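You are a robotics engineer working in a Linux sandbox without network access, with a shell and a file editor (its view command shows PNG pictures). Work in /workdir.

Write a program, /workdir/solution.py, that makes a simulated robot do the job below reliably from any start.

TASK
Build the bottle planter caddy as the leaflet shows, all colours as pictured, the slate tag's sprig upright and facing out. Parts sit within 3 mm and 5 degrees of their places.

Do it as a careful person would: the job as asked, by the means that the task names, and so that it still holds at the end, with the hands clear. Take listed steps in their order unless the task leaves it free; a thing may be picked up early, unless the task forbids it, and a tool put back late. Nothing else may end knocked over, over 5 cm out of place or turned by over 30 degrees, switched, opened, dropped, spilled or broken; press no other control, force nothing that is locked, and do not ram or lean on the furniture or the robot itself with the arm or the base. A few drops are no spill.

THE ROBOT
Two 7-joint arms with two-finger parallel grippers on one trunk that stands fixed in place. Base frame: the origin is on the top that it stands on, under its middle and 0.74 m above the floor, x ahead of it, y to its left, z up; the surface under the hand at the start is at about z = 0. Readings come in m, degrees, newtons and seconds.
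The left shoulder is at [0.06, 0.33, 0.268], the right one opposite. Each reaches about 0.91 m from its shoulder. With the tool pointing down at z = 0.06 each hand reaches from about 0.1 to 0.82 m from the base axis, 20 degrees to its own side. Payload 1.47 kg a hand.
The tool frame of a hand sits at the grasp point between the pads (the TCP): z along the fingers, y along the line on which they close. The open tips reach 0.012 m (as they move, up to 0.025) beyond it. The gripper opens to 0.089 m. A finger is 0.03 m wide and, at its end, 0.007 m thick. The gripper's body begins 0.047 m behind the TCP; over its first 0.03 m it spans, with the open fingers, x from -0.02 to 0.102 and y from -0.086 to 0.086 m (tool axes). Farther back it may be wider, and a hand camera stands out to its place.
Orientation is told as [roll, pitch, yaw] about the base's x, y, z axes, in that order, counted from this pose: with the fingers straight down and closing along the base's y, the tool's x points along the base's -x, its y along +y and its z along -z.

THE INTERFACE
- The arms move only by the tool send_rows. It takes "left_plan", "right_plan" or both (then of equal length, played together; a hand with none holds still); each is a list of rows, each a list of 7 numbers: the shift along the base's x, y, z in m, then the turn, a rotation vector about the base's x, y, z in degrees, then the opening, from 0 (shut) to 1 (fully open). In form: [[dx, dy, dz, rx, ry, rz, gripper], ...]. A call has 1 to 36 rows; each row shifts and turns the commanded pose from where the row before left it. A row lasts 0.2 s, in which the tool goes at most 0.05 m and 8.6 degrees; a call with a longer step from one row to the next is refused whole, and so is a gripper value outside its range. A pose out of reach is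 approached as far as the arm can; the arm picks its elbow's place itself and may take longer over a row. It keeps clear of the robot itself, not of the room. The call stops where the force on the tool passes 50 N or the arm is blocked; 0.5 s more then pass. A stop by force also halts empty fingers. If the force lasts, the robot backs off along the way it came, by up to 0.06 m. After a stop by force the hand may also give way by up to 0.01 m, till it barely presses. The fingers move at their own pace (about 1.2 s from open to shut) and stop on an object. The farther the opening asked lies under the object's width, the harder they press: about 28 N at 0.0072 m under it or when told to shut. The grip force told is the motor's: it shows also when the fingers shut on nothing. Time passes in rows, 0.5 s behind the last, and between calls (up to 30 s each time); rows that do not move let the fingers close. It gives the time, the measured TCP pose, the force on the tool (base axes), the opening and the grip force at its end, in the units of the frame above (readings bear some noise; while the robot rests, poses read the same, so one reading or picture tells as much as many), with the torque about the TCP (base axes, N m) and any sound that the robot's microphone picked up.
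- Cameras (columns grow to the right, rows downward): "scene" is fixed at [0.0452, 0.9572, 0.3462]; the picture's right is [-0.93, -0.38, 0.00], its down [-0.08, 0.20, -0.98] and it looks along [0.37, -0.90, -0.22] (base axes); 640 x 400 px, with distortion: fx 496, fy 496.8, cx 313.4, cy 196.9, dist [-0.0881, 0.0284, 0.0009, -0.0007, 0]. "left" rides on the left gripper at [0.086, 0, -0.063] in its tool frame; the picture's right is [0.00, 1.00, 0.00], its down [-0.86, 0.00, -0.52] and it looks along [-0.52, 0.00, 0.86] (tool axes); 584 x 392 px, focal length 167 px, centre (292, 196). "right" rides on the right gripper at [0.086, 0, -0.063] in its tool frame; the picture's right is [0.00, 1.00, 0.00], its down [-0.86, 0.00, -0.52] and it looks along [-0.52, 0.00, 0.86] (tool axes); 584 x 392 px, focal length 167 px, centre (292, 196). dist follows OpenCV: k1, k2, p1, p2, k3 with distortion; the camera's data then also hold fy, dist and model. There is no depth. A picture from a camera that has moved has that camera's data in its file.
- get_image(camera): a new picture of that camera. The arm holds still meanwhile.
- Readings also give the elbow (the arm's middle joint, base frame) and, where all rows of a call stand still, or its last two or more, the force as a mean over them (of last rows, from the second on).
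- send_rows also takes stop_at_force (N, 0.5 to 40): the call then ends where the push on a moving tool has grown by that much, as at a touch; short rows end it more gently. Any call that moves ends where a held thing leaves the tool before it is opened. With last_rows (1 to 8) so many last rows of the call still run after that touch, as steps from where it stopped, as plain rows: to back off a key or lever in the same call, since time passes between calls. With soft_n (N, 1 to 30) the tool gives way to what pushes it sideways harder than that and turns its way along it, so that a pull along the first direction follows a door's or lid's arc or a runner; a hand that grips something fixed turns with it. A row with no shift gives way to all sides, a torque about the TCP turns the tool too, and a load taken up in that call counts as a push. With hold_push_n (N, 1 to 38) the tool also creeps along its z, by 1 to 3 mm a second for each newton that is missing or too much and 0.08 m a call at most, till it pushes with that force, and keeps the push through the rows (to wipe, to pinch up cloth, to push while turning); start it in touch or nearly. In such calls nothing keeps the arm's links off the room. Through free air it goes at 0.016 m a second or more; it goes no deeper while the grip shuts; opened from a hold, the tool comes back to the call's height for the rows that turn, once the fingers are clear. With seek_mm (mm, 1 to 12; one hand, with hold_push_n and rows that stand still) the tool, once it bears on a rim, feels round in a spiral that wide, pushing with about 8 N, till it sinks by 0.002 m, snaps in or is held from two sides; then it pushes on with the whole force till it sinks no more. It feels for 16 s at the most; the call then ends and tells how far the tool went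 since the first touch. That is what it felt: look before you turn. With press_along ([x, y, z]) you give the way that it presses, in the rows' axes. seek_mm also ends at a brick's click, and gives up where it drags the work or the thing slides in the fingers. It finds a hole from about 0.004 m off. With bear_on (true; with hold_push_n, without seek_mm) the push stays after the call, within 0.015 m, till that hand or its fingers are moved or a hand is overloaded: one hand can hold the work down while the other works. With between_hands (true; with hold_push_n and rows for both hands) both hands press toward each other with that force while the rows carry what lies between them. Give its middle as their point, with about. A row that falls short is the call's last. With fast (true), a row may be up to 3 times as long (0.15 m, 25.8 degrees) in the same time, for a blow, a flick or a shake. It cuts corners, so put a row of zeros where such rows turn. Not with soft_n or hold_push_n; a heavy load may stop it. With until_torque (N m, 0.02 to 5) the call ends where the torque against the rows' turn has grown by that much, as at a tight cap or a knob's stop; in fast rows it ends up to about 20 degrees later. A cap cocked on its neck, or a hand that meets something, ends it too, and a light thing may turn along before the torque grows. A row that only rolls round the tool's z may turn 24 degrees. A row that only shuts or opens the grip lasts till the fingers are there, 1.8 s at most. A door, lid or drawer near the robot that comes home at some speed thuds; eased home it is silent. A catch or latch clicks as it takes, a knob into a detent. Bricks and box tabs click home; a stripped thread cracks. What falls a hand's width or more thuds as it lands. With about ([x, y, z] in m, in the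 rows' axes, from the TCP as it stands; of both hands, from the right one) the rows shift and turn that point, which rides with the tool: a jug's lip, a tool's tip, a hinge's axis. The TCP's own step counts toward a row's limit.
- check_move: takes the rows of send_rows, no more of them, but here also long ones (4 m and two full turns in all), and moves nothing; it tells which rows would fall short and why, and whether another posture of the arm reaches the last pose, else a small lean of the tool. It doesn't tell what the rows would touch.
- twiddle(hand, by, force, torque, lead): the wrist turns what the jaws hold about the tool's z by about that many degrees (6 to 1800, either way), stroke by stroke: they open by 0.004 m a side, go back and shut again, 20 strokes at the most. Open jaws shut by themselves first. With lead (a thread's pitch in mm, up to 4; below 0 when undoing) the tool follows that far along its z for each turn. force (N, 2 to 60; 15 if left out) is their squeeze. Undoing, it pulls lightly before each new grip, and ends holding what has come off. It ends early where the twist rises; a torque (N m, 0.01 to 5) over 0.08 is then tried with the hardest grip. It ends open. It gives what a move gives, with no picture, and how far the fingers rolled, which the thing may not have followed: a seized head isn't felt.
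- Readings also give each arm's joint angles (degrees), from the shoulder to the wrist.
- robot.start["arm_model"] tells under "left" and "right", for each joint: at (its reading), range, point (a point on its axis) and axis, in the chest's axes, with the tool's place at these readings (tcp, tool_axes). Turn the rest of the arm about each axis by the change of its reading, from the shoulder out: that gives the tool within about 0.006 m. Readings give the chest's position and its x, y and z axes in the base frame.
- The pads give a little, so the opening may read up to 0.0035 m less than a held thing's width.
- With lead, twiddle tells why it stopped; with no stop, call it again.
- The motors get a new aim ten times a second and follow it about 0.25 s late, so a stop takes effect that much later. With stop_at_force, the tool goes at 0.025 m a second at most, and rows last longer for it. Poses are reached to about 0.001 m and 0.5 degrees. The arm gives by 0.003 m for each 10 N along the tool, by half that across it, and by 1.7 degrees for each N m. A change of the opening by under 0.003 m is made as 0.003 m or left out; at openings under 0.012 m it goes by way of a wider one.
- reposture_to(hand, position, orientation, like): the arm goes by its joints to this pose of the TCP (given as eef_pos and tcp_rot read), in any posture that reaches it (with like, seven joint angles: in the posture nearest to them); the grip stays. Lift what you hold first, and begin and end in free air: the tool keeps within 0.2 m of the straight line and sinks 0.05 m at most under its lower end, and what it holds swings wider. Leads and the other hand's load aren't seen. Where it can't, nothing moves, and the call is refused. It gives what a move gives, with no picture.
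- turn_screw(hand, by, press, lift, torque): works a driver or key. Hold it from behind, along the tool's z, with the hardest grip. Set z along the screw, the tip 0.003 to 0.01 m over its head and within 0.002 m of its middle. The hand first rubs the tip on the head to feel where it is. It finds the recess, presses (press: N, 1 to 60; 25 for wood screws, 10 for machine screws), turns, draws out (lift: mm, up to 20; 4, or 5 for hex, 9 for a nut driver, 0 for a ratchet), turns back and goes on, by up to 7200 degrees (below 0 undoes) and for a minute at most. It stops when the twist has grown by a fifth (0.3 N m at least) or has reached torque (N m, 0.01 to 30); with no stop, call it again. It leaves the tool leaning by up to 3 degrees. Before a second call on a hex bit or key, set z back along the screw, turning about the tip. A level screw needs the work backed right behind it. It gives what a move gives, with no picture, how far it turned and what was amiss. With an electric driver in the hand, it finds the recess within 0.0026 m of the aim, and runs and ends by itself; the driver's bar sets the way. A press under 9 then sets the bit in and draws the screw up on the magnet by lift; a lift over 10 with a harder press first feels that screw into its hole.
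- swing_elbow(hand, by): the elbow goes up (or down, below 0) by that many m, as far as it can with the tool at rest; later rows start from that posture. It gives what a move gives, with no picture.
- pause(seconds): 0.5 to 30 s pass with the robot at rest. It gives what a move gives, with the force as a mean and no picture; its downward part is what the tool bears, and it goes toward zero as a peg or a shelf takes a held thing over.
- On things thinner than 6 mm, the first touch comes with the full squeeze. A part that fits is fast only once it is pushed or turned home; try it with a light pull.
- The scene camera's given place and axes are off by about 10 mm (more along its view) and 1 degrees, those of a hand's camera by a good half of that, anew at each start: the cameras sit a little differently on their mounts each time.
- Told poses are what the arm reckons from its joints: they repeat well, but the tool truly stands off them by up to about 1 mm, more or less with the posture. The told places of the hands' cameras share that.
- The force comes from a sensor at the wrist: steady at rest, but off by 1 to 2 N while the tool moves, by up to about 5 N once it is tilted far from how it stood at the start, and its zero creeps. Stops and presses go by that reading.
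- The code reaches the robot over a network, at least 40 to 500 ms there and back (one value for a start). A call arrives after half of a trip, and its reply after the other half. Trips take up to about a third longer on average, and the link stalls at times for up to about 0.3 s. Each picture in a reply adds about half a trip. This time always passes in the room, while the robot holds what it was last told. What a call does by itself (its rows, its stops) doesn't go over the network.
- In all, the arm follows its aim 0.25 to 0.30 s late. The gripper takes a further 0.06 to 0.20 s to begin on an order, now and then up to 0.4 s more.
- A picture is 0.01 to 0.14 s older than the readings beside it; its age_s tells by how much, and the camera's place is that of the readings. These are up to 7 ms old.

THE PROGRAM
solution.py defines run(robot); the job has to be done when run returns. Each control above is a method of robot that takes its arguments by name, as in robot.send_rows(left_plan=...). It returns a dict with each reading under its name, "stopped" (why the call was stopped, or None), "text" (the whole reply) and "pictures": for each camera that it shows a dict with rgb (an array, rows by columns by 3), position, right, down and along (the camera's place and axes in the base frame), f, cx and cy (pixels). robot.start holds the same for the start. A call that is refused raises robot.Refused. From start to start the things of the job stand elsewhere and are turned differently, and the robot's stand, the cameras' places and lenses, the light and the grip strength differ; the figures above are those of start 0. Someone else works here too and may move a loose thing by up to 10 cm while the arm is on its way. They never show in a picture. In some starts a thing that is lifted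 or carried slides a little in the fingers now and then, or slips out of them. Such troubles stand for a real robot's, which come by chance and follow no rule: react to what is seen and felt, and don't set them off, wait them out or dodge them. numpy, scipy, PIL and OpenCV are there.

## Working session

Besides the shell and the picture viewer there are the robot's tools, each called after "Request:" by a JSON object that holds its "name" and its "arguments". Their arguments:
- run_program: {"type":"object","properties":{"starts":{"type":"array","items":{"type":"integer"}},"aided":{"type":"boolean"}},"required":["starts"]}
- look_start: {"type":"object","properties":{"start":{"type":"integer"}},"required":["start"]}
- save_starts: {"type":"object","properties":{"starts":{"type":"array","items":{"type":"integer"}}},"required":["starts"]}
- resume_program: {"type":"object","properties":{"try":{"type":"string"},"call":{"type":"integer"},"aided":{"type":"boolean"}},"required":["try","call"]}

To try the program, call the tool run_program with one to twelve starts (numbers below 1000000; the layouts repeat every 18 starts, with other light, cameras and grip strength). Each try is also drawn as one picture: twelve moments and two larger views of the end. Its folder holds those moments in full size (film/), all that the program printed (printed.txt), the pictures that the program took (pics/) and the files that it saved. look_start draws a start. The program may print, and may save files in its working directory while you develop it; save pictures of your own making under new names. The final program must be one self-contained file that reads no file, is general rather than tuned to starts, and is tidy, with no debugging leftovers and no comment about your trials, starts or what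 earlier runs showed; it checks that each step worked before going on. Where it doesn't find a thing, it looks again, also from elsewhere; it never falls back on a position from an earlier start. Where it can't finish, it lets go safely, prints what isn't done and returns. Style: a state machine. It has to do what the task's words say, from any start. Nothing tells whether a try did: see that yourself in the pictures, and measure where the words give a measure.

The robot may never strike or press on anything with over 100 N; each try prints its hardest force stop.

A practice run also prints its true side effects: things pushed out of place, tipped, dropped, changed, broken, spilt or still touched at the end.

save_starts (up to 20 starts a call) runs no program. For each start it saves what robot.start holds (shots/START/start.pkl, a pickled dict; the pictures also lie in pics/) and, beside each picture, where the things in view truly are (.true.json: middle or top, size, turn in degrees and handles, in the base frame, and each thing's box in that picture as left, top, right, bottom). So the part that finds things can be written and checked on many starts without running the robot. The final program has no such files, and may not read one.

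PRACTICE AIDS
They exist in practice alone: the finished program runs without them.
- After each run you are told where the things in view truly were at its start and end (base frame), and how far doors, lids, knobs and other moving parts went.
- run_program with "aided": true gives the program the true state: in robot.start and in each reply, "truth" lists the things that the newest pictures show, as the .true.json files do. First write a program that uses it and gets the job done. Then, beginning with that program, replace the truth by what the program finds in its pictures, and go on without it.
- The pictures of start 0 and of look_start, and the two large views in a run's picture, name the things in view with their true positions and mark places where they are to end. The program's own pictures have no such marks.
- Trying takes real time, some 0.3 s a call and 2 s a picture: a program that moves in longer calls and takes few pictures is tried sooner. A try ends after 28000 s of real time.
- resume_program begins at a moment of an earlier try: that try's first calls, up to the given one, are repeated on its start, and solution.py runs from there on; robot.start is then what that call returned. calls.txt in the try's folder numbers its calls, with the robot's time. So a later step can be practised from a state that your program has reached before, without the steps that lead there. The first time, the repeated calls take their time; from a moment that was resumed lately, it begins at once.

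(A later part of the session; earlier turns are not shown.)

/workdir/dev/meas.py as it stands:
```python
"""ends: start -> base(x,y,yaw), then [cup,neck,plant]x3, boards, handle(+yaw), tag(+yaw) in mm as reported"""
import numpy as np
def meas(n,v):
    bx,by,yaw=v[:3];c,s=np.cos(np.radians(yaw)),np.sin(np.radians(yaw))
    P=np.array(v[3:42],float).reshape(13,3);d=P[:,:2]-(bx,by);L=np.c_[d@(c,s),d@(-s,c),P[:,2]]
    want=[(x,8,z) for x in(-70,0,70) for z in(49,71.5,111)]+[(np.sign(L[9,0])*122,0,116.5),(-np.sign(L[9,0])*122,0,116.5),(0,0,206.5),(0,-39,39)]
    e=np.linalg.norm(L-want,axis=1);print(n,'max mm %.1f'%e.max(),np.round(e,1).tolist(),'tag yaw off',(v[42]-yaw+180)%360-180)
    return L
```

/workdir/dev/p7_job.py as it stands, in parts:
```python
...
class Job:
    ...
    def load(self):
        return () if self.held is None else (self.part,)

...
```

View /workdir/tmp/a.png

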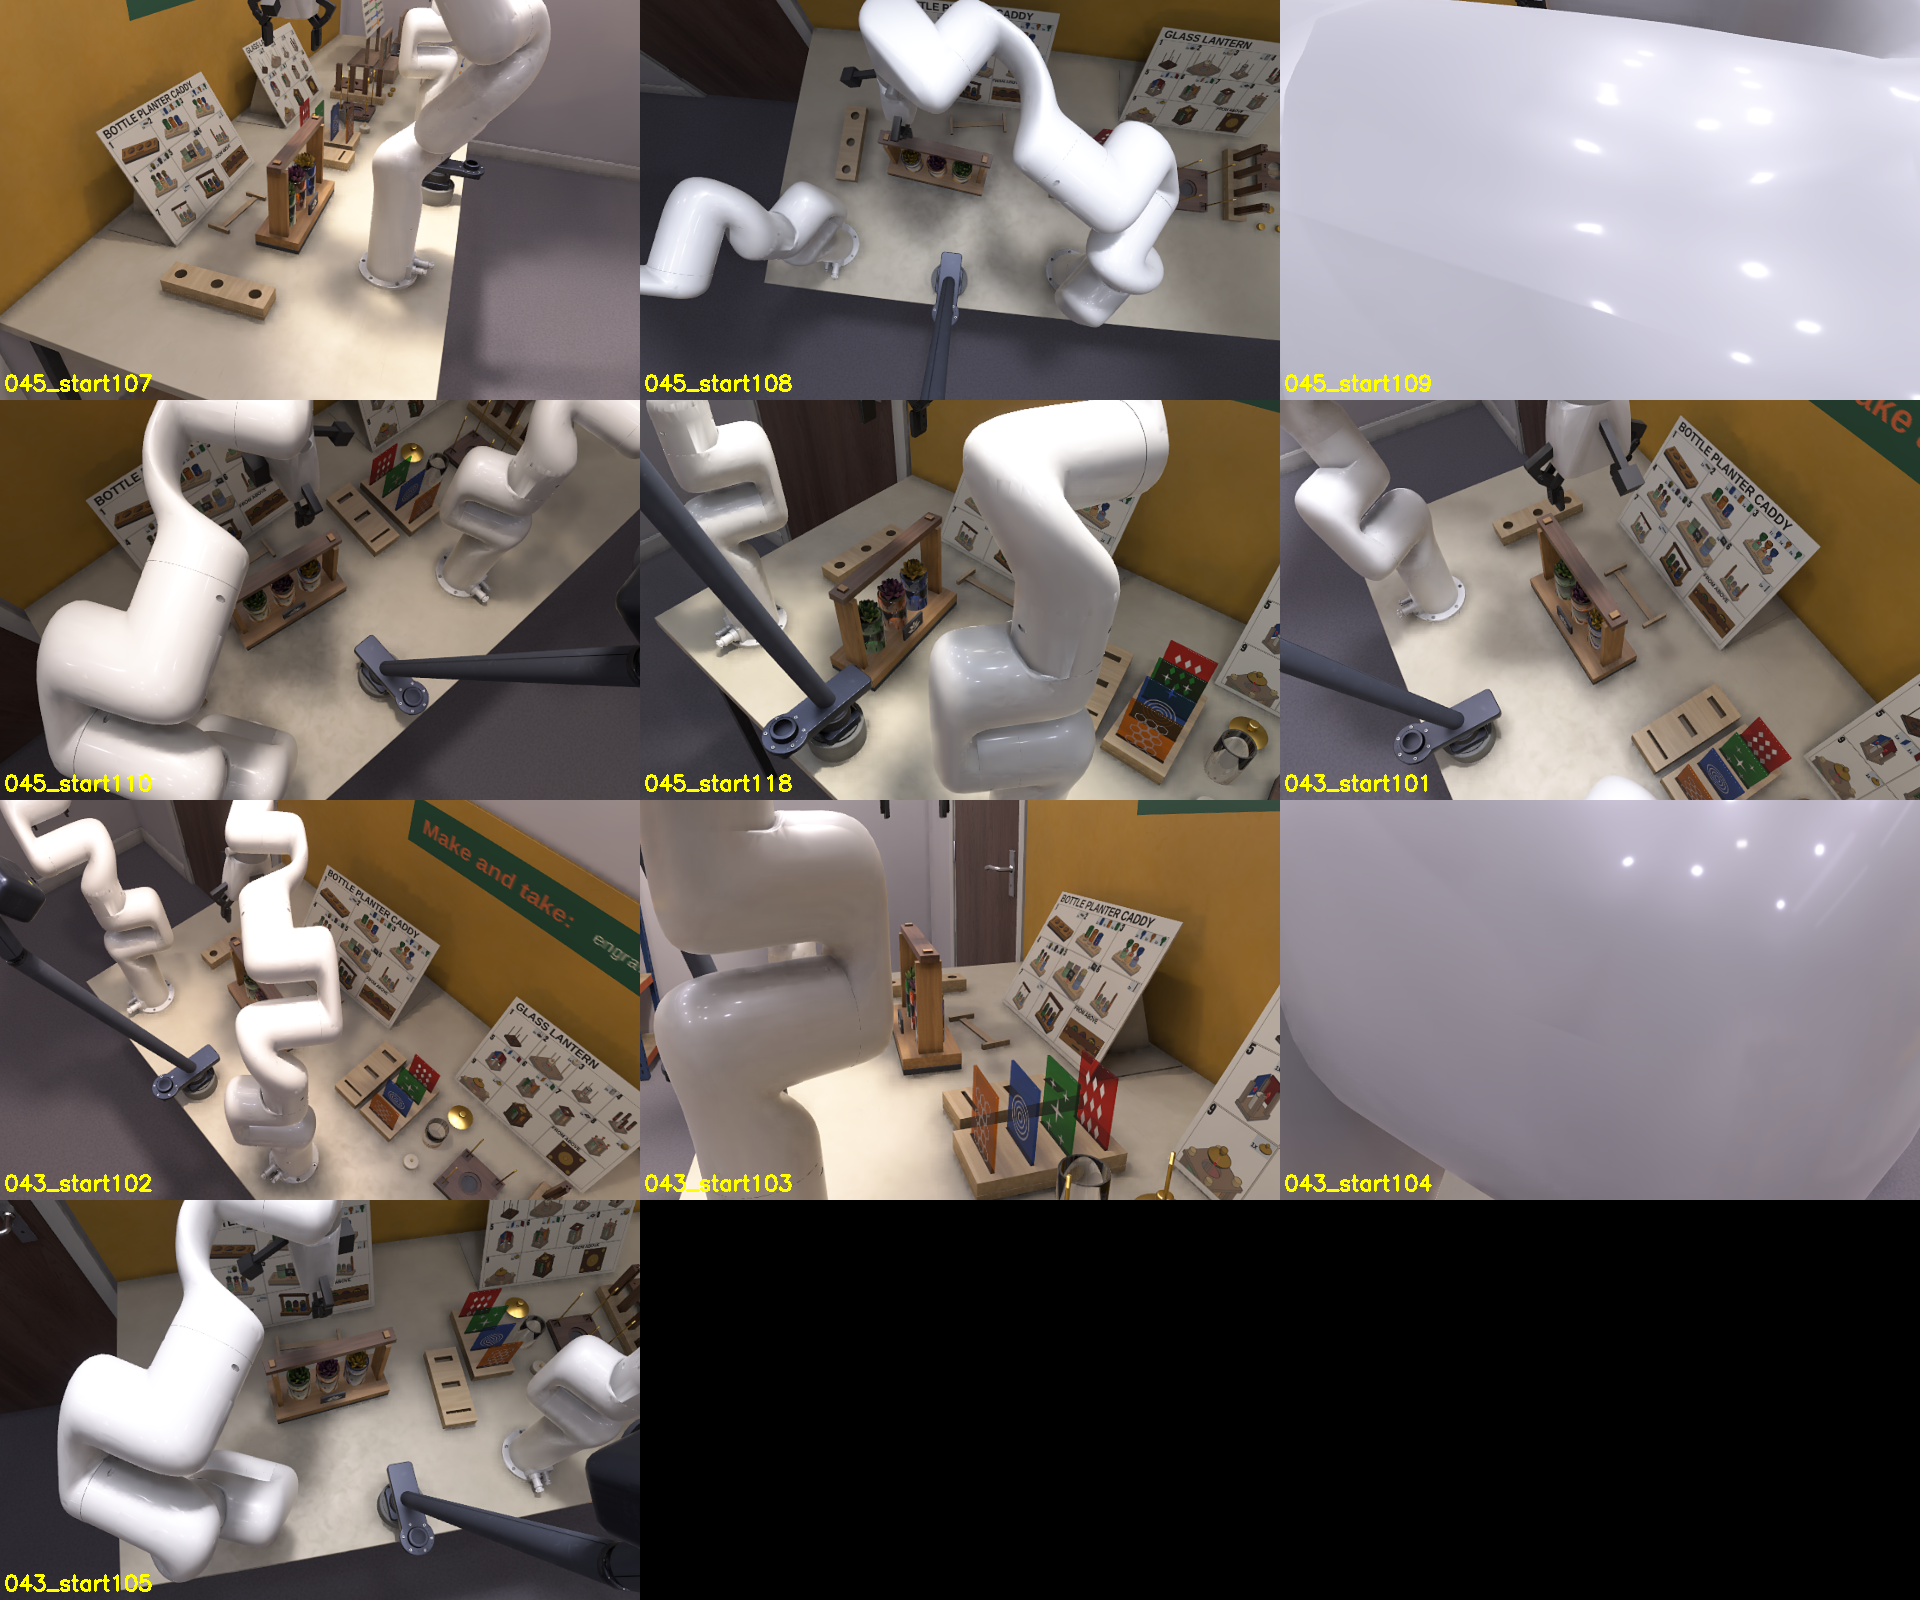

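```bash
cd /workdir; grep -n -i -E "truth|open\(|pickle|imwrite|imread|debug|trial|start [0-9]|aided|todo|hook|earlier|np\.load|\.save" solution.py; echo ---; grep -n "^import\|^from" solution.py; echo ---; sed -n 1,30p solution.py; echo ...; grep -n "print(" solution.py; sed -n '/^def run/,$p' solution.py; cmp solution.py runs/045_start106/solution.py && echo same
```

```text
643:    """Poses of any tilt and height at which the part's shape matches the colours: random ones, improved by trial."""
674:        trials = frames @ jolts(shape, random, len(frames), size)
675:        results = score(trials)
676:        frames[results > scores] = trials[results > scores]
---
7:import copy
8:import functools
9:import itertools
10:import re
12:import cv2
13:import numpy as np
14:from scipy import ndimage
15:from scipy.optimize import least_squares
16:from scipy.spatial.transform import Rotation, Slerp
---
"""Builds the bottle planter caddy with two arms, guided by the hand cameras.

The job is a state machine (class Job).  It surveys the table, then takes the leaflet's steps
in order; each part is planned for, looked at, gripped, carried, seated and checked.
Lengths are in metres and angles in degrees.  A pose is a 4 x 4 matrix in the robot's base frame.
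"""
import copy
import functools
import itertools
import re

import cv2
import numpy as np
from scipy import ndimage
from scipy.optimize import least_squares
from scipy.spatial.transform import Rotation, Slerp

MM = 0.001
UP = np.array([0.0, 0.0, 1.0])


# ---------------------------------------------------------------------------------- poses

def pose(rotation=np.eye(3), place=(0, 0, 0)):
    result = np.eye(4)
    result[:3, :3], result[:3, 3] = rotation, place
    return result


def stack(rotations, places):
...
1479:                print(f'{self.part.name}: {trouble}')
1483:        print(f'Not done: {", ".join(missing)}.' if missing else 'The caddy is built.')
1543:                print(f'{part.name}: it is not in its place')
1549:                    print(f'{part.name}: it leans')
1610:        print(f'{part.name}: no grip serves to fetch it and set it down')
def run(robot):
    Job(robot).run()
same
```

Request:
{"name": "run_program", "arguments": {"starts": [111,112,113,114,115,116]}}

```text
start 111: the program ran to its end; ended at 1318 s after 824 calls; force stops 0; side effects: none; picture: runs/046_start111/film.png
truly, at the start (base frame, m): caddy base middle [0.275, 0.034, 0.017], turned -88.0 degrees; green bottle cup middle [0.234, 0.456, 0.035], turned -172.0 degrees; green bottle neck middle [0.483, 0.358, 0.04], turned 83.0 degrees; green succulent middle [0.394, -0.137, 0.031], turned 153.0 degrees; amber bottle cup middle [0.376, 0.503, 0.035], turned 172.0 degrees; amber bottle neck middle [0.148, 0.202, 0.04], turned 59.0 degrees; purple succulent middle [0.143, -0.053, 0.031], turned 61.0 degrees; blue bottle cup middle [0.359, 0.257, 0.035], turned 93.0 degrees; blue bottle neck middle [0.208, 0.291, 0.04], turned -135.0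 degrees; yellow succulent middle [0.586, -0.213, 0.031], turned -42.0 degrees; end board middle [0.315, -0.25, 0.115], turned 0.0 degrees; end board middle [0.385, -0.25, 0.115], turned 0.0 degrees; handle bar middle [0.406, 0.062, 0.019], turned -83.0 degrees; engraved slate tag middle [0.245, -0.25, 0.037], turned -90.0 degrees; planter leaflet middle [0.574, 0.06, 0.133], turned -90.0 degrees; red lantern pane middle [0.392, -0.358, 0.071], turned -90.0 degrees
truly, at the end (base frame, m): caddy base middle [0.275, 0.034, 0.017], turned -88.0 degrees; green bottle cup middle [0.281, 0.104, 0.049], turned 101.0 degrees; green bottle neck middle [0.281, 0.104, 0.071], turned 35.0 degrees; green succulent middle [0.281, 0.104, 0.111], turned 162.0 degrees; amber bottle cup middle [0.282, 0.035, 0.049], turned 93.0 degrees; amber bottle neck middle [0.282, 0.035, 0.071], turned 49.0 degrees; purple succulent middle [0.282, 0.034, 0.111], turned 103.0 degrees; blue bottle cup middle [0.285, -0.035, 0.049], turned 55.0 degrees; blue bottle neck middle [0.285, -0.035, 0.072], turned 177.0 degrees; yellow succulent middle [0.284, -0.035, 0.111], turned 0.0 degrees; end board middle [0.27, 0.156, 0.117], turned 92.0 degrees; end board middle [0.279, -0.088, 0.117], turned 92.0 degrees; handle bar middle [0.275, 0.034, 0.207], turned -88.0 degrees; engraved slate tag middle [0.235, 0.034, 0.039], turned -88.0 degrees
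truly, parts that move: door lever turns from 0 (shut) to 40 (open) degrees: -0 at the start, -0 to -0 on the way, -0 at the end
The caddy is built.

start 112: the program ran to its end; ended at 1237 s after 746 calls; force stops 0; side effects: none; picture: runs/046_start112/film.png
truly, at the start (base frame, m): caddy base middle [0.187, 0.519, 0.017], turned 146.0 degrees; green bottle cup middle [0.381, 0.718, 0.035], turned -71.0 degrees; green bottle neck middle [0.504, 0.845, 0.04], turned -58.0 degrees; green succulent middle [0.532, 0.153, 0.031], turned -23.0 degrees; amber bottle cup middle [0.415, 0.904, 0.035], turned 40.0 degrees; amber bottle neck middle [0.224, 0.805, 0.04], turned -170.0 degrees; purple succulent middle [0.248, 0.33, 0.031], turned -53.0 degrees; blue bottle cup middle [0.135, 0.705, 0.035], turned -75.0 degrees; blue bottle neck middle [0.33, 0.91, 0.04], turned 103.0 degrees; yellow succulent middle [0.2, 0.19, 0.031], turned 104.0 degrees; end board middle [0.36, 0.219, 0.115], turned 3.0 degrees; end board middle [0.43, 0.223, 0.115], turned 3.0 degrees; handle bar middle [0.418, 0.436, 0.019], turned -78.0 degrees; engraved slate tag middle [0.29, 0.216, 0.037], turned -87.0 degrees; red lantern pane middle [0.442, 0.092, 0.071], turned -90.0 degrees; green lantern pane middle [0.392, 0.092, 0.071], turned -90.0 degrees
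truly, at the end (base frame, m): caddy base middle [0.187, 0.519, 0.017], turned 146.0 degrees; green bottle cup middle [0.24, 0.474, 0.049], turned -84.0 degrees; green bottle neck middle [0.24, 0.474, 0.071], turned -62.0 degrees; green succulent middle [0.24, 0.474, 0.111], turned 31.0 degrees; amber bottle cup middle [0.182, 0.513, 0.049], turned -33.0 degrees; amber bottle neck middle [0.182, 0.513, 0.071], turned -172.0 degrees; purple succulent middle [0.183, 0.512, 0.111], turned -16.0 degrees; blue bottle cup middle [0.124, 0.552, 0.049], turned -89.0 degrees; blue bottle neck middle [0.124, 0.552, 0.071], turned 110.0 degrees; yellow succulent middle [0.124, 0.552, 0.111], turned 177.0 degrees; end board middle [0.288, 0.451, 0.117], turned -34.0 degrees; end board middle [0.085, 0.586, 0.117], turned 146.0 degrees; handle bar middle [0.186, 0.518, 0.207], turned -34.0 degrees; engraved slate tag middle [0.208, 0.551, 0.039], turned 147.0 degrees
green succulent: it is not where it was
The caddy is built.

start 113: the program ran to its end; ended at 919 s after 703 calls; force stops 0; side effects: none; picture: runs/046_start113/film.png
truly, at the start (base frame, m): caddy base middle [0.317, 0.118, 0.017], turned -94.0 degrees; green bottle cup middle [0.179, 0.28, 0.035], turned 157.0 degrees; green bottle neck middle [0.41, 0.492, 0.04], turned -62.0 degrees; green succulent middle [0.197, 0.037, 0.031], turned 97.0 degrees; amber bottle cup middle [0.198, 0.186, 0.035], turned 105.0 degrees; amber bottle neck middle [0.233, 0.446, 0.04], turned 115.0 degrees; purple succulent middle [0.24, -0.096, 0.031], turned -154.0 degrees; blue bottle cup middle [0.317, 0.528, 0.035], turned 0.0 degrees; blue bottle neck middle [0.527, 0.406, 0.04], turned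 -90.0 degrees; yellow succulent middle [0.435, -0.086, 0.031], turned 136.0 degrees; end board middle [0.365, -0.2, 0.115], turned 0.0 degrees; end board middle [0.435, -0.2, 0.115], turned 0.0 degrees; handle bar middle [0.457, 0.156, 0.019], turned -104.0 degrees; engraved slate tag middle [0.295, -0.2, 0.037], turned -90.0 degrees; red lantern pane middle [0.442, -0.308, 0.071], turned -90.0 degrees; end board rack middle [0.365, -0.2, 0.015], turned -90.0 degrees
truly, at the end (base frame, m): caddy base middle [0.317, 0.118, 0.017], turned -94.0 degrees; green bottle cup middle [0.331, 0.187, 0.049], turned 154.0 degrees; green bottle neck middle [0.331, 0.186, 0.071], turned -117.0 degrees; green succulent middle [0.33, 0.186, 0.111], turned 132.0 degrees; amber bottle cup middle [0.325, 0.117, 0.049], turned 81.0 degrees; amber bottle neck middle [0.325, 0.117, 0.071], turned 39.0 degrees; purple succulent middle [0.325, 0.116, 0.111], turned -129.0 degrees; blue bottle cup middle [0.32, 0.046, 0.049], turned -86.0 degrees; blue bottle neck middle [0.32, 0.046, 0.071], turned -154.0 degrees; yellow succulent middle [0.32, 0.046, 0.111], turned 131.0 degrees; end board middle [0.326, 0.239, 0.117], turned 86.0 degrees; end board middle [0.307, -0.004, 0.117], turned 85.0 degrees; handle bar middle [0.317, 0.117, 0.207], turned -94.0 degrees; engraved slate tag middle [0.278, 0.12, 0.039], turned -94.0 degrees; grooved post middle [0.393, -0.72, 0.075], turned -90.0 degrees
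truly, parts that move: door lever turns from 0 (shut) to 40 (open) degrees: -0 at the start, -0 to -0 on the way, -0 at the end
The caddy is built.

start 114: the program ran to its end; ended at 959 s after 662 calls; force stops 0; side effects: none; picture: runs/046_start114/film.png
truly, at the start (base frame, m): caddy base middle [0.221, 0.543, 0.017], turned -12.0 degrees; green bottle cup middle [0.315, 0.702, 0.035], turned 94.0 degrees; green bottle neck middle [0.358, 0.91, 0.04], turned -139.0 degrees; green succulent middle [0.11, 0.166, 0.031], turned -91.0 degrees; amber bottle cup middle [0.465, 0.729, 0.035], turned -97.0 degrees; amber bottle neck middle [0.154, 0.836, 0.04], turned 179.0 degrees; purple succulent middle [0.243, 0.379, 0.031], turned -136.0 degrees; blue bottle cup middle [0.116, 0.681, 0.035], turned 29.0 degrees; blue bottle neck middle [0.454, 0.9, 0.04], turned -131.0 degrees; yellow succulent middle [0.342, 0.328, 0.031], turned -70.0 degrees; end board middle [0.365, 0.2, 0.115], turned 0.0 degrees; end board middle [0.435, 0.2, 0.115], turned 0.0 degrees; handle bar middle [0.428, 0.515, 0.019], turned -81.0 degrees; engraved slate tag middle [0.295, 0.2, 0.037], turned -90.0 degrees; red lantern pane middle [0.442, 0.092, 0.071], turned -90.0 degrees; green lantern pane middle [0.392, 0.092, 0.071], turned -90.0 degrees
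truly, at the end (base frame, m): caddy base middle [0.221, 0.543, 0.017], turned -12.0 degrees; green bottle neck middle [0.155, 0.565, 0.072], turned -130.0 degrees; green succulent middle [0.155, 0.565, 0.111], turned 36.0 degrees; amber bottle cup middle [0.223, 0.551, 0.049], turned -29.0 degrees; amber bottle neck middle [0.223, 0.551, 0.072], turned 161.0 degrees; purple succulent middle [0.223, 0.551, 0.111], turned -108.0 degrees; blue bottle cup middle [0.292, 0.537, 0.049], turned -3.0 degrees; blue bottle neck middle [0.292, 0.537, 0.071], turned -142.0 degrees; yellow succulent middle [0.292, 0.537, 0.111], turned -31.0 degrees; end board middle [0.341, 0.518, 0.117], turned -12.0 degrees; end board middle [0.102, 0.568, 0.117], turned 168.0 degrees; handle bar middle [0.222, 0.544, 0.207], turned -12.0 degrees; engraved slate tag middle [0.214, 0.504, 0.039], turned -12.0 degrees
The caddy is built.

start 115: the program ran to its end; ended at 1456 s after 1018 calls; force stops 0; side effects: none; picture: runs/046_start115/film.png
truly, at the start (base frame, m): caddy base middle [0.31, 0.21, 0.017], turned -90.0 degrees; green bottle cup middle [0.172, 0.197, 0.035], turned 32.0 degrees; green bottle neck middle [0.25, 0.632, 0.04], turned 147.0 degrees; green succulent middle [0.442, 0.001, 0.031], turned -60.0 degrees; amber bottle cup middle [0.366, 0.405, 0.035], turned -75.0 degrees; amber bottle neck middle [0.527, 0.509, 0.04], turned -159.0 degrees; purple succulent middle [0.537, -0.119, 0.031], turned -153.0 degrees; blue bottle cup middle [0.265, 0.443, 0.035], turned -160.0 degrees; blue bottle neck middle [0.181, 0.384, 0.04], turned -4.0 degrees; yellow succulent middle [0.343, 0.005, 0.031], turned 41.0 degrees; end board middle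 [0.365, -0.1, 0.115], turned 0.0 degrees; end board middle [0.435, -0.1, 0.115], turned 0.0 degrees; handle bar middle [0.445, 0.2, 0.019], turned -87.0 degrees; engraved slate tag middle [0.295, -0.1, 0.037], turned -90.0 degrees; red lantern pane middle [0.442, -0.208, 0.071], turned -90.0 degrees; green lantern pane middle [0.392, -0.208, 0.071], turned -90.0 degrees
truly, at the end (base frame, m): caddy base middle [0.31, 0.21, 0.017], turned -90.0 degrees; green bottle cup middle [0.319, 0.28, 0.049], turned 72.0 degrees; green bottle neck middle [0.319, 0.28, 0.071], turned 75.0 degrees; green succulent middle [0.319, 0.279, 0.111], turned -30.0 degrees; amber bottle cup middle [0.319, 0.21, 0.049], turned -114.0 degrees; amber bottle neck middle [0.319, 0.21, 0.071], turned 153.0 degrees; purple succulent middle [0.319, 0.21, 0.111], turned -149.0 degrees; blue bottle cup middle [0.319, 0.14, 0.049], turned 128.0 degrees; blue bottle neck middle [0.319, 0.14, 0.072], turned -84.0 degrees; yellow succulent middle [0.319, 0.14, 0.111], turned 51.0 degrees; end board middle [0.31, 0.332, 0.117], turned -90.0 degrees; end board middle [0.31, 0.088, 0.117], turned -90.0 degrees; handle bar middle [0.31, 0.21, 0.207], turned -90.0 degrees; engraved slate tag middle [0.271, 0.21, 0.039], turned -91.0 degrees
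truly, parts that move: door lever turns from 0 (shut) to 40 (open) degrees: -0 at the start, -0 to -0 on the way, -0 at the end
left end board: it has left the fingers
left end board: it has left the fingers
left end board: no way to set it down as it is held
The caddy is built.

start 116: the program ran to its end; ended at 1096 s after 709 calls; force stops 0; side effects: none; picture: runs/046_start116/film.png
truly, at the start (base frame, m): caddy base middle [0.307, 0.017, 0.017], turned -92.0 degrees; green bottle cup middle [0.178, 0.018, 0.035], turned 122.0 degrees; green bottle neck middle [0.283, 0.407, 0.04], turned -173.0 degrees; green succulent middle [0.186, -0.174, 0.031], turned 19.0 degrees; amber bottle cup middle [0.394, 0.209, 0.035], turned -81.0 degrees; amber bottle neck middle [0.182, 0.149, 0.04], turned -157.0 degrees; purple succulent middle [0.527, -0.314, 0.031], turned 150.0 degrees; blue bottle cup middle [0.056, 0.211, 0.035], turned -176.0 degrees; blue bottle neck middle [0.546, 0.269, 0.04], turned -24.0 degrees; yellow succulent middle [0.152, -0.082, 0.031], turned -79.0 degrees; end board middle [0.345, -0.284, 0.115], turned -4.0 degrees; end board middle [0.414, -0.289, 0.115], turned -4.0 degrees; handle bar middle [0.429, 0.019, 0.019], turned -94.0 degrees; engraved slate tag middle [0.275, -0.279, 0.037], turned -94.0 degrees; planter leaflet middle [0.608, -0.018, 0.133], turned -91.0 degrees; handle rest middle [0.429, 0.019, 0.006], turned -94.0 degrees
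truly, at the end (base frame, m): caddy base middle [0.307, 0.017, 0.017], turned -92.0 degrees; green bottle cup middle [0.318, 0.087, 0.049], turned 149.0 degrees; green bottle neck middle [0.318, 0.087, 0.071], turned 126.0 degrees; green succulent middle [0.318, 0.087, 0.111], turned 27.0 degrees; amber bottle cup middle [0.316, 0.017, 0.049], turned -113.0 degrees; amber bottle neck middle [0.316, 0.017, 0.072], turned -149.0 degrees; purple succulent middle [0.316, 0.017, 0.111], turned -152.0 degrees; blue bottle cup middle [0.313, -0.052, 0.049], turned -17.0 degrees; blue bottle neck middle [0.313, -0.052, 0.072], turned -76.0 degrees; yellow succulent middle [0.312, -0.052, 0.111], turned -101.0 degrees; end board middle [0.303, -0.105, 0.117], turned 88.0 degrees; end board middle [0.312, 0.139, 0.117], turned 88.0 degrees; handle bar middle [0.308, 0.017, 0.207], turned -92.0 degrees; engraved slate tag middle [0.268, 0.018, 0.039], turned -92.0 degrees
truly, parts that move: door lever turns from 0 (shut) to 40 (open) degrees: -0 at the start, -0 to -0 on the way, -0 at the end
The caddy is built.
```

```bash
cd /workdir/dev; cat > m46.py <<'E'
from meas import *
n=float('nan')
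D={111:[275,34,-88,281,104,49,281,104,71,281,104,111,282,35,49,282,35,71,282,34,111,285,-35,49,285,-35,72,284,-35,111,270,156,117,279,-88,117,275,34,207,235,34,39,-88],
112:[187,519,146,240,474,49,240,474,71,240,474,111,182,513,49,182,513,71,183,512,111,124,552,49,124,552,71,124,552,111,288,451,117,85,586,117,186,518,207,208,551,39,147],
113:[317,118,-94,331,187,49,331,186,71,330,186,111,325,117,49,325,117,71,325,116,111,320,46,49,320,46,71,320,46,111,326,239,117,307,-4,117,317,117,207,278,120,39,-94],
114:[221,543,-12,n,n,n,155,565,72,155,565,111,223,551,49,223,551,72,223,551,111,292,537,49,292,537,71,292,537,111,341,518,117,102,568,117,222,544,207,214,504,39,-12],
115:[310,210,-90,319,280,49,319,280,71,319,279,111,319,210,49,319,210,71,319,210,111,319,140,49,319,140,72,319,140,111,310,332,117,310,88,117,310,210,207,271,210,39,-91],
116:[307,17,-92,318,87,49,318,87,71,318,87,111,316,17,49,316,17,72,316,17,111,313,-52,49,313,-52,72,312,-52,111,303,-105,117,312,139,117,308,17,207,268,18,39,-92]}
for k,v in D.items(): meas(k,v)
E
python3 m46.py; python3 tagview.py 046_start111:235:34:-88 046_start112:208:551:147 046_start113:278:120:-94 046_start114:214:504:-12 046_start115:271:210:-91 046_start116:268:18:-92; cp ../tmp/a.png ../tmp/tags46.png
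python3 - <<'E'
import cv2,numpy as np,glob,json
# the latest hand picture of each run that shows the three plants from above, and the scene camera's end view
B={'045_start106':(217,529),'045_start107':(310,210),'045_start108':(314,68),'045_start109':(294,26),'045_start110':(277,54),'045_start118':(236,88),
'046_start111':(275,34),'046_start112':(187,519),'046_start113':(317,118),'046_start114':(221,543),'046_start115':(310,210),'046_start116':(307,17)}
ims=[]
for r in list(B)[6:]:
    f=sorted(glob.glob(f'../runs/{r}/film/*.png'))[-1];im=cv2.resize(cv2.imread(f),(640,400));cv2.putText(im,r,(4,390),0,.7,(0,255,255),2);ims.append(im)
cv2.imwrite('../tmp/ends46.png',np.vstack([np.hstack(ims[i:i+3]) for i in range(0,6,3)]))
E
```

```text
111 max mm 1.7 [0.5, 0.7, 0.5, 1.2, 1.3, 1.0, 0.8, 0.9, 1.6, 0.9, 0.6, 0.5, 1.7] tag yaw off 0
112 max mm 1.6 [1.0, 1.1, 1.0, 0.8, 1.0, 0.6, 0.7, 0.9, 0.7, 0.6, 1.6, 1.5, 0.9] tag yaw off 1
113 max mm 1.8 [1.2, 1.8, 1.3, 0.4, 0.7, 1.4, 1.6, 1.7, 1.6, 1.0, 1.6, 1.1, 0.7] tag yaw off 0
114 max mm nan [nan, 1.0, 0.9, 0.4, 0.6, 0.4, 1.1, 1.2, 1.1, 0.9, 0.7, 1.5, 1.4] tag yaw off 0
115 max mm 1.4 [1.0, 1.1, 1.4, 1.0, 1.1, 1.0, 1.0, 1.1, 1.0, 0.5, 0.5, 0.5, 0.0] tag yaw off -1
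116 max mm 1.4 [0.6, 0.8, 0.6, 1.0, 1.2, 1.0, 1.3, 1.4, 1.4, 0.6, 0.9, 1.1, 0.4] tag yaw off 0
```

View /workdir/tmp/tags46.png

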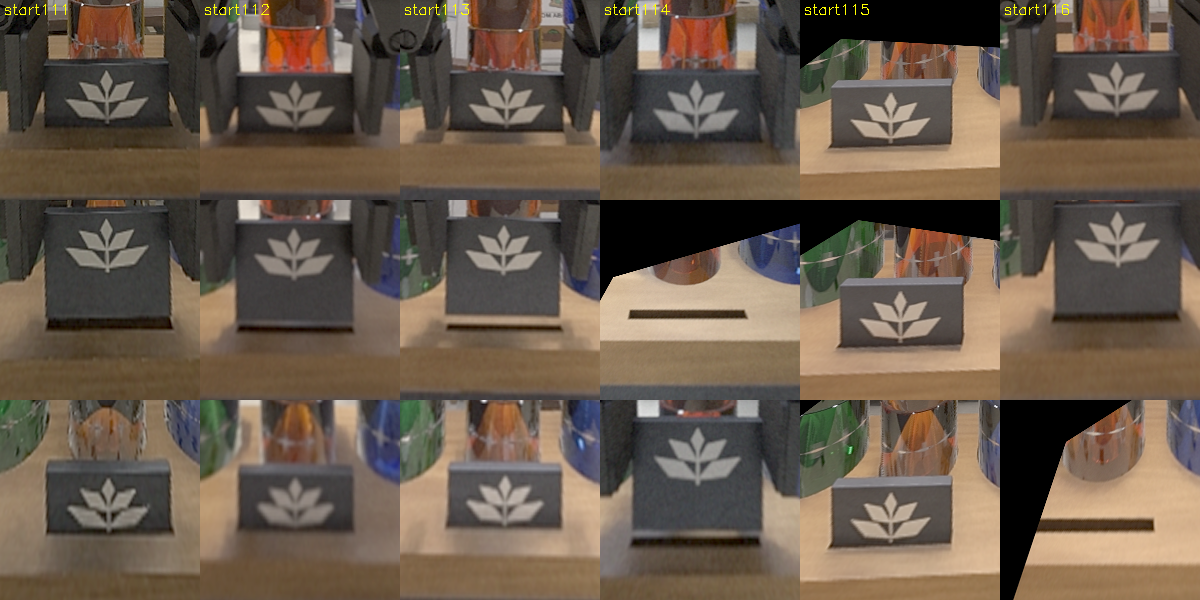

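View /workdir/tmp/ends46.png

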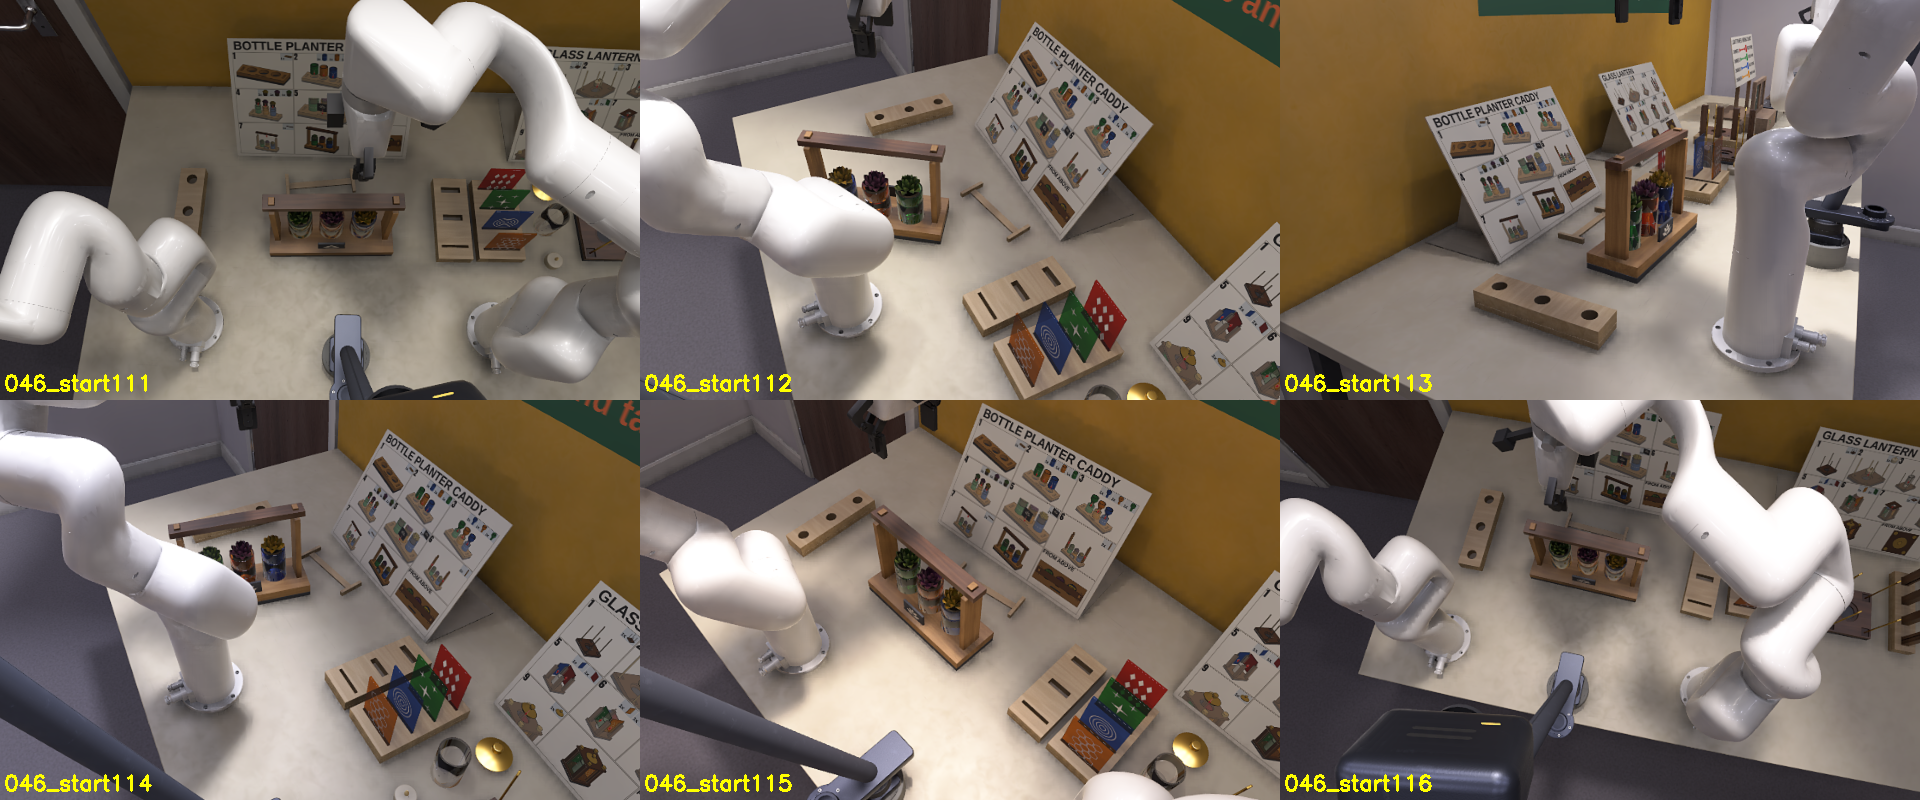

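```bash
cd /workdir/dev; cat > sideview.py <<'E'
"""the three planters, rectified onto the upright plane through their seats, with the true verticals drawn in"""
import json,glob,numpy as np,cv2
B={'045_start106':(217,529,6),'045_start107':(310,210,-90),'045_start108':(314,68,83),'045_start109':(294,26,-91),'045_start110':(277,54,-97),'045_start118':(236,88,7),
'046_start111':(275,34,-88),'046_start112':(187,519,146),'046_start113':(317,118,-94),'046_start114':(221,543,-12),'046_start115':(310,210,-90),'046_start116':(307,17,-92)}
out=[]
for run,(x,y,yaw) in B.items():
    ex=np.array([np.cos(np.radians(yaw)),np.sin(np.radians(yaw)),0]);ey=np.cross([0,0,1],ex);p=np.array([x/1e3,y/1e3,0.085])+0.008*ey
    fs=sorted([f for f in glob.glob(f'../runs/{run}/pics/*.json') if 'scene' not in f],key=lambda f:int(f.split('/')[-1].split('_')[0]))[-(26 if '115' not in run else 40):];C=[]
    for f in fs:
        j=json.load(open(f));ok=True
        for e in(-0.09,0.09):
          for h in (-0.04,0.04):
            d=p+e*ex+(0,0,h)-j['position'];q=np.array([d@j[k] for k in('right','down','along')]);u=q[:2]/q[2]*j['f']+(j['cx'],j['cy']);ok&=q[2]>0 and 0<u[0]<584 and 0<u[1]<250
        d=p-j['position']
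        if ok: C.append((abs(d@ey)/np.linalg.norm(d)**1.8,f,j))
    sc,f,j=max(C,key=lambda c:c[0]);im=cv2.imread(f.replace('.json','.png'));R=np.array([j[k] for k in('right','down','along')]);K=np.array([[j['f'],0,j['cx']],[0,j['f'],j['cy']],[0,0,1]])
    a=ex*0.0005;b=np.array([0,0,-0.0005]);H=K@R@np.array([a,b,p-240*a-160*b-j['position']]).T
    w=np.uint8(255*(cv2.warpPerspective(im,H,(480,320),flags=cv2.WARP_INVERSE_MAP|cv2.INTER_CUBIC)/255)**0.65)
    cv2.putText(w,run[4:]+' '+f.split('/')[-1][:-5],(3,14),0,.5,(0,255,255),1);out.append(w)
cv2.imwrite('../tmp/a.png',np.vstack([np.hstack(out[i:i+4]) for i in range(0,12,4)]))
E
python3 sideview.py
```

```text
(no output)
```

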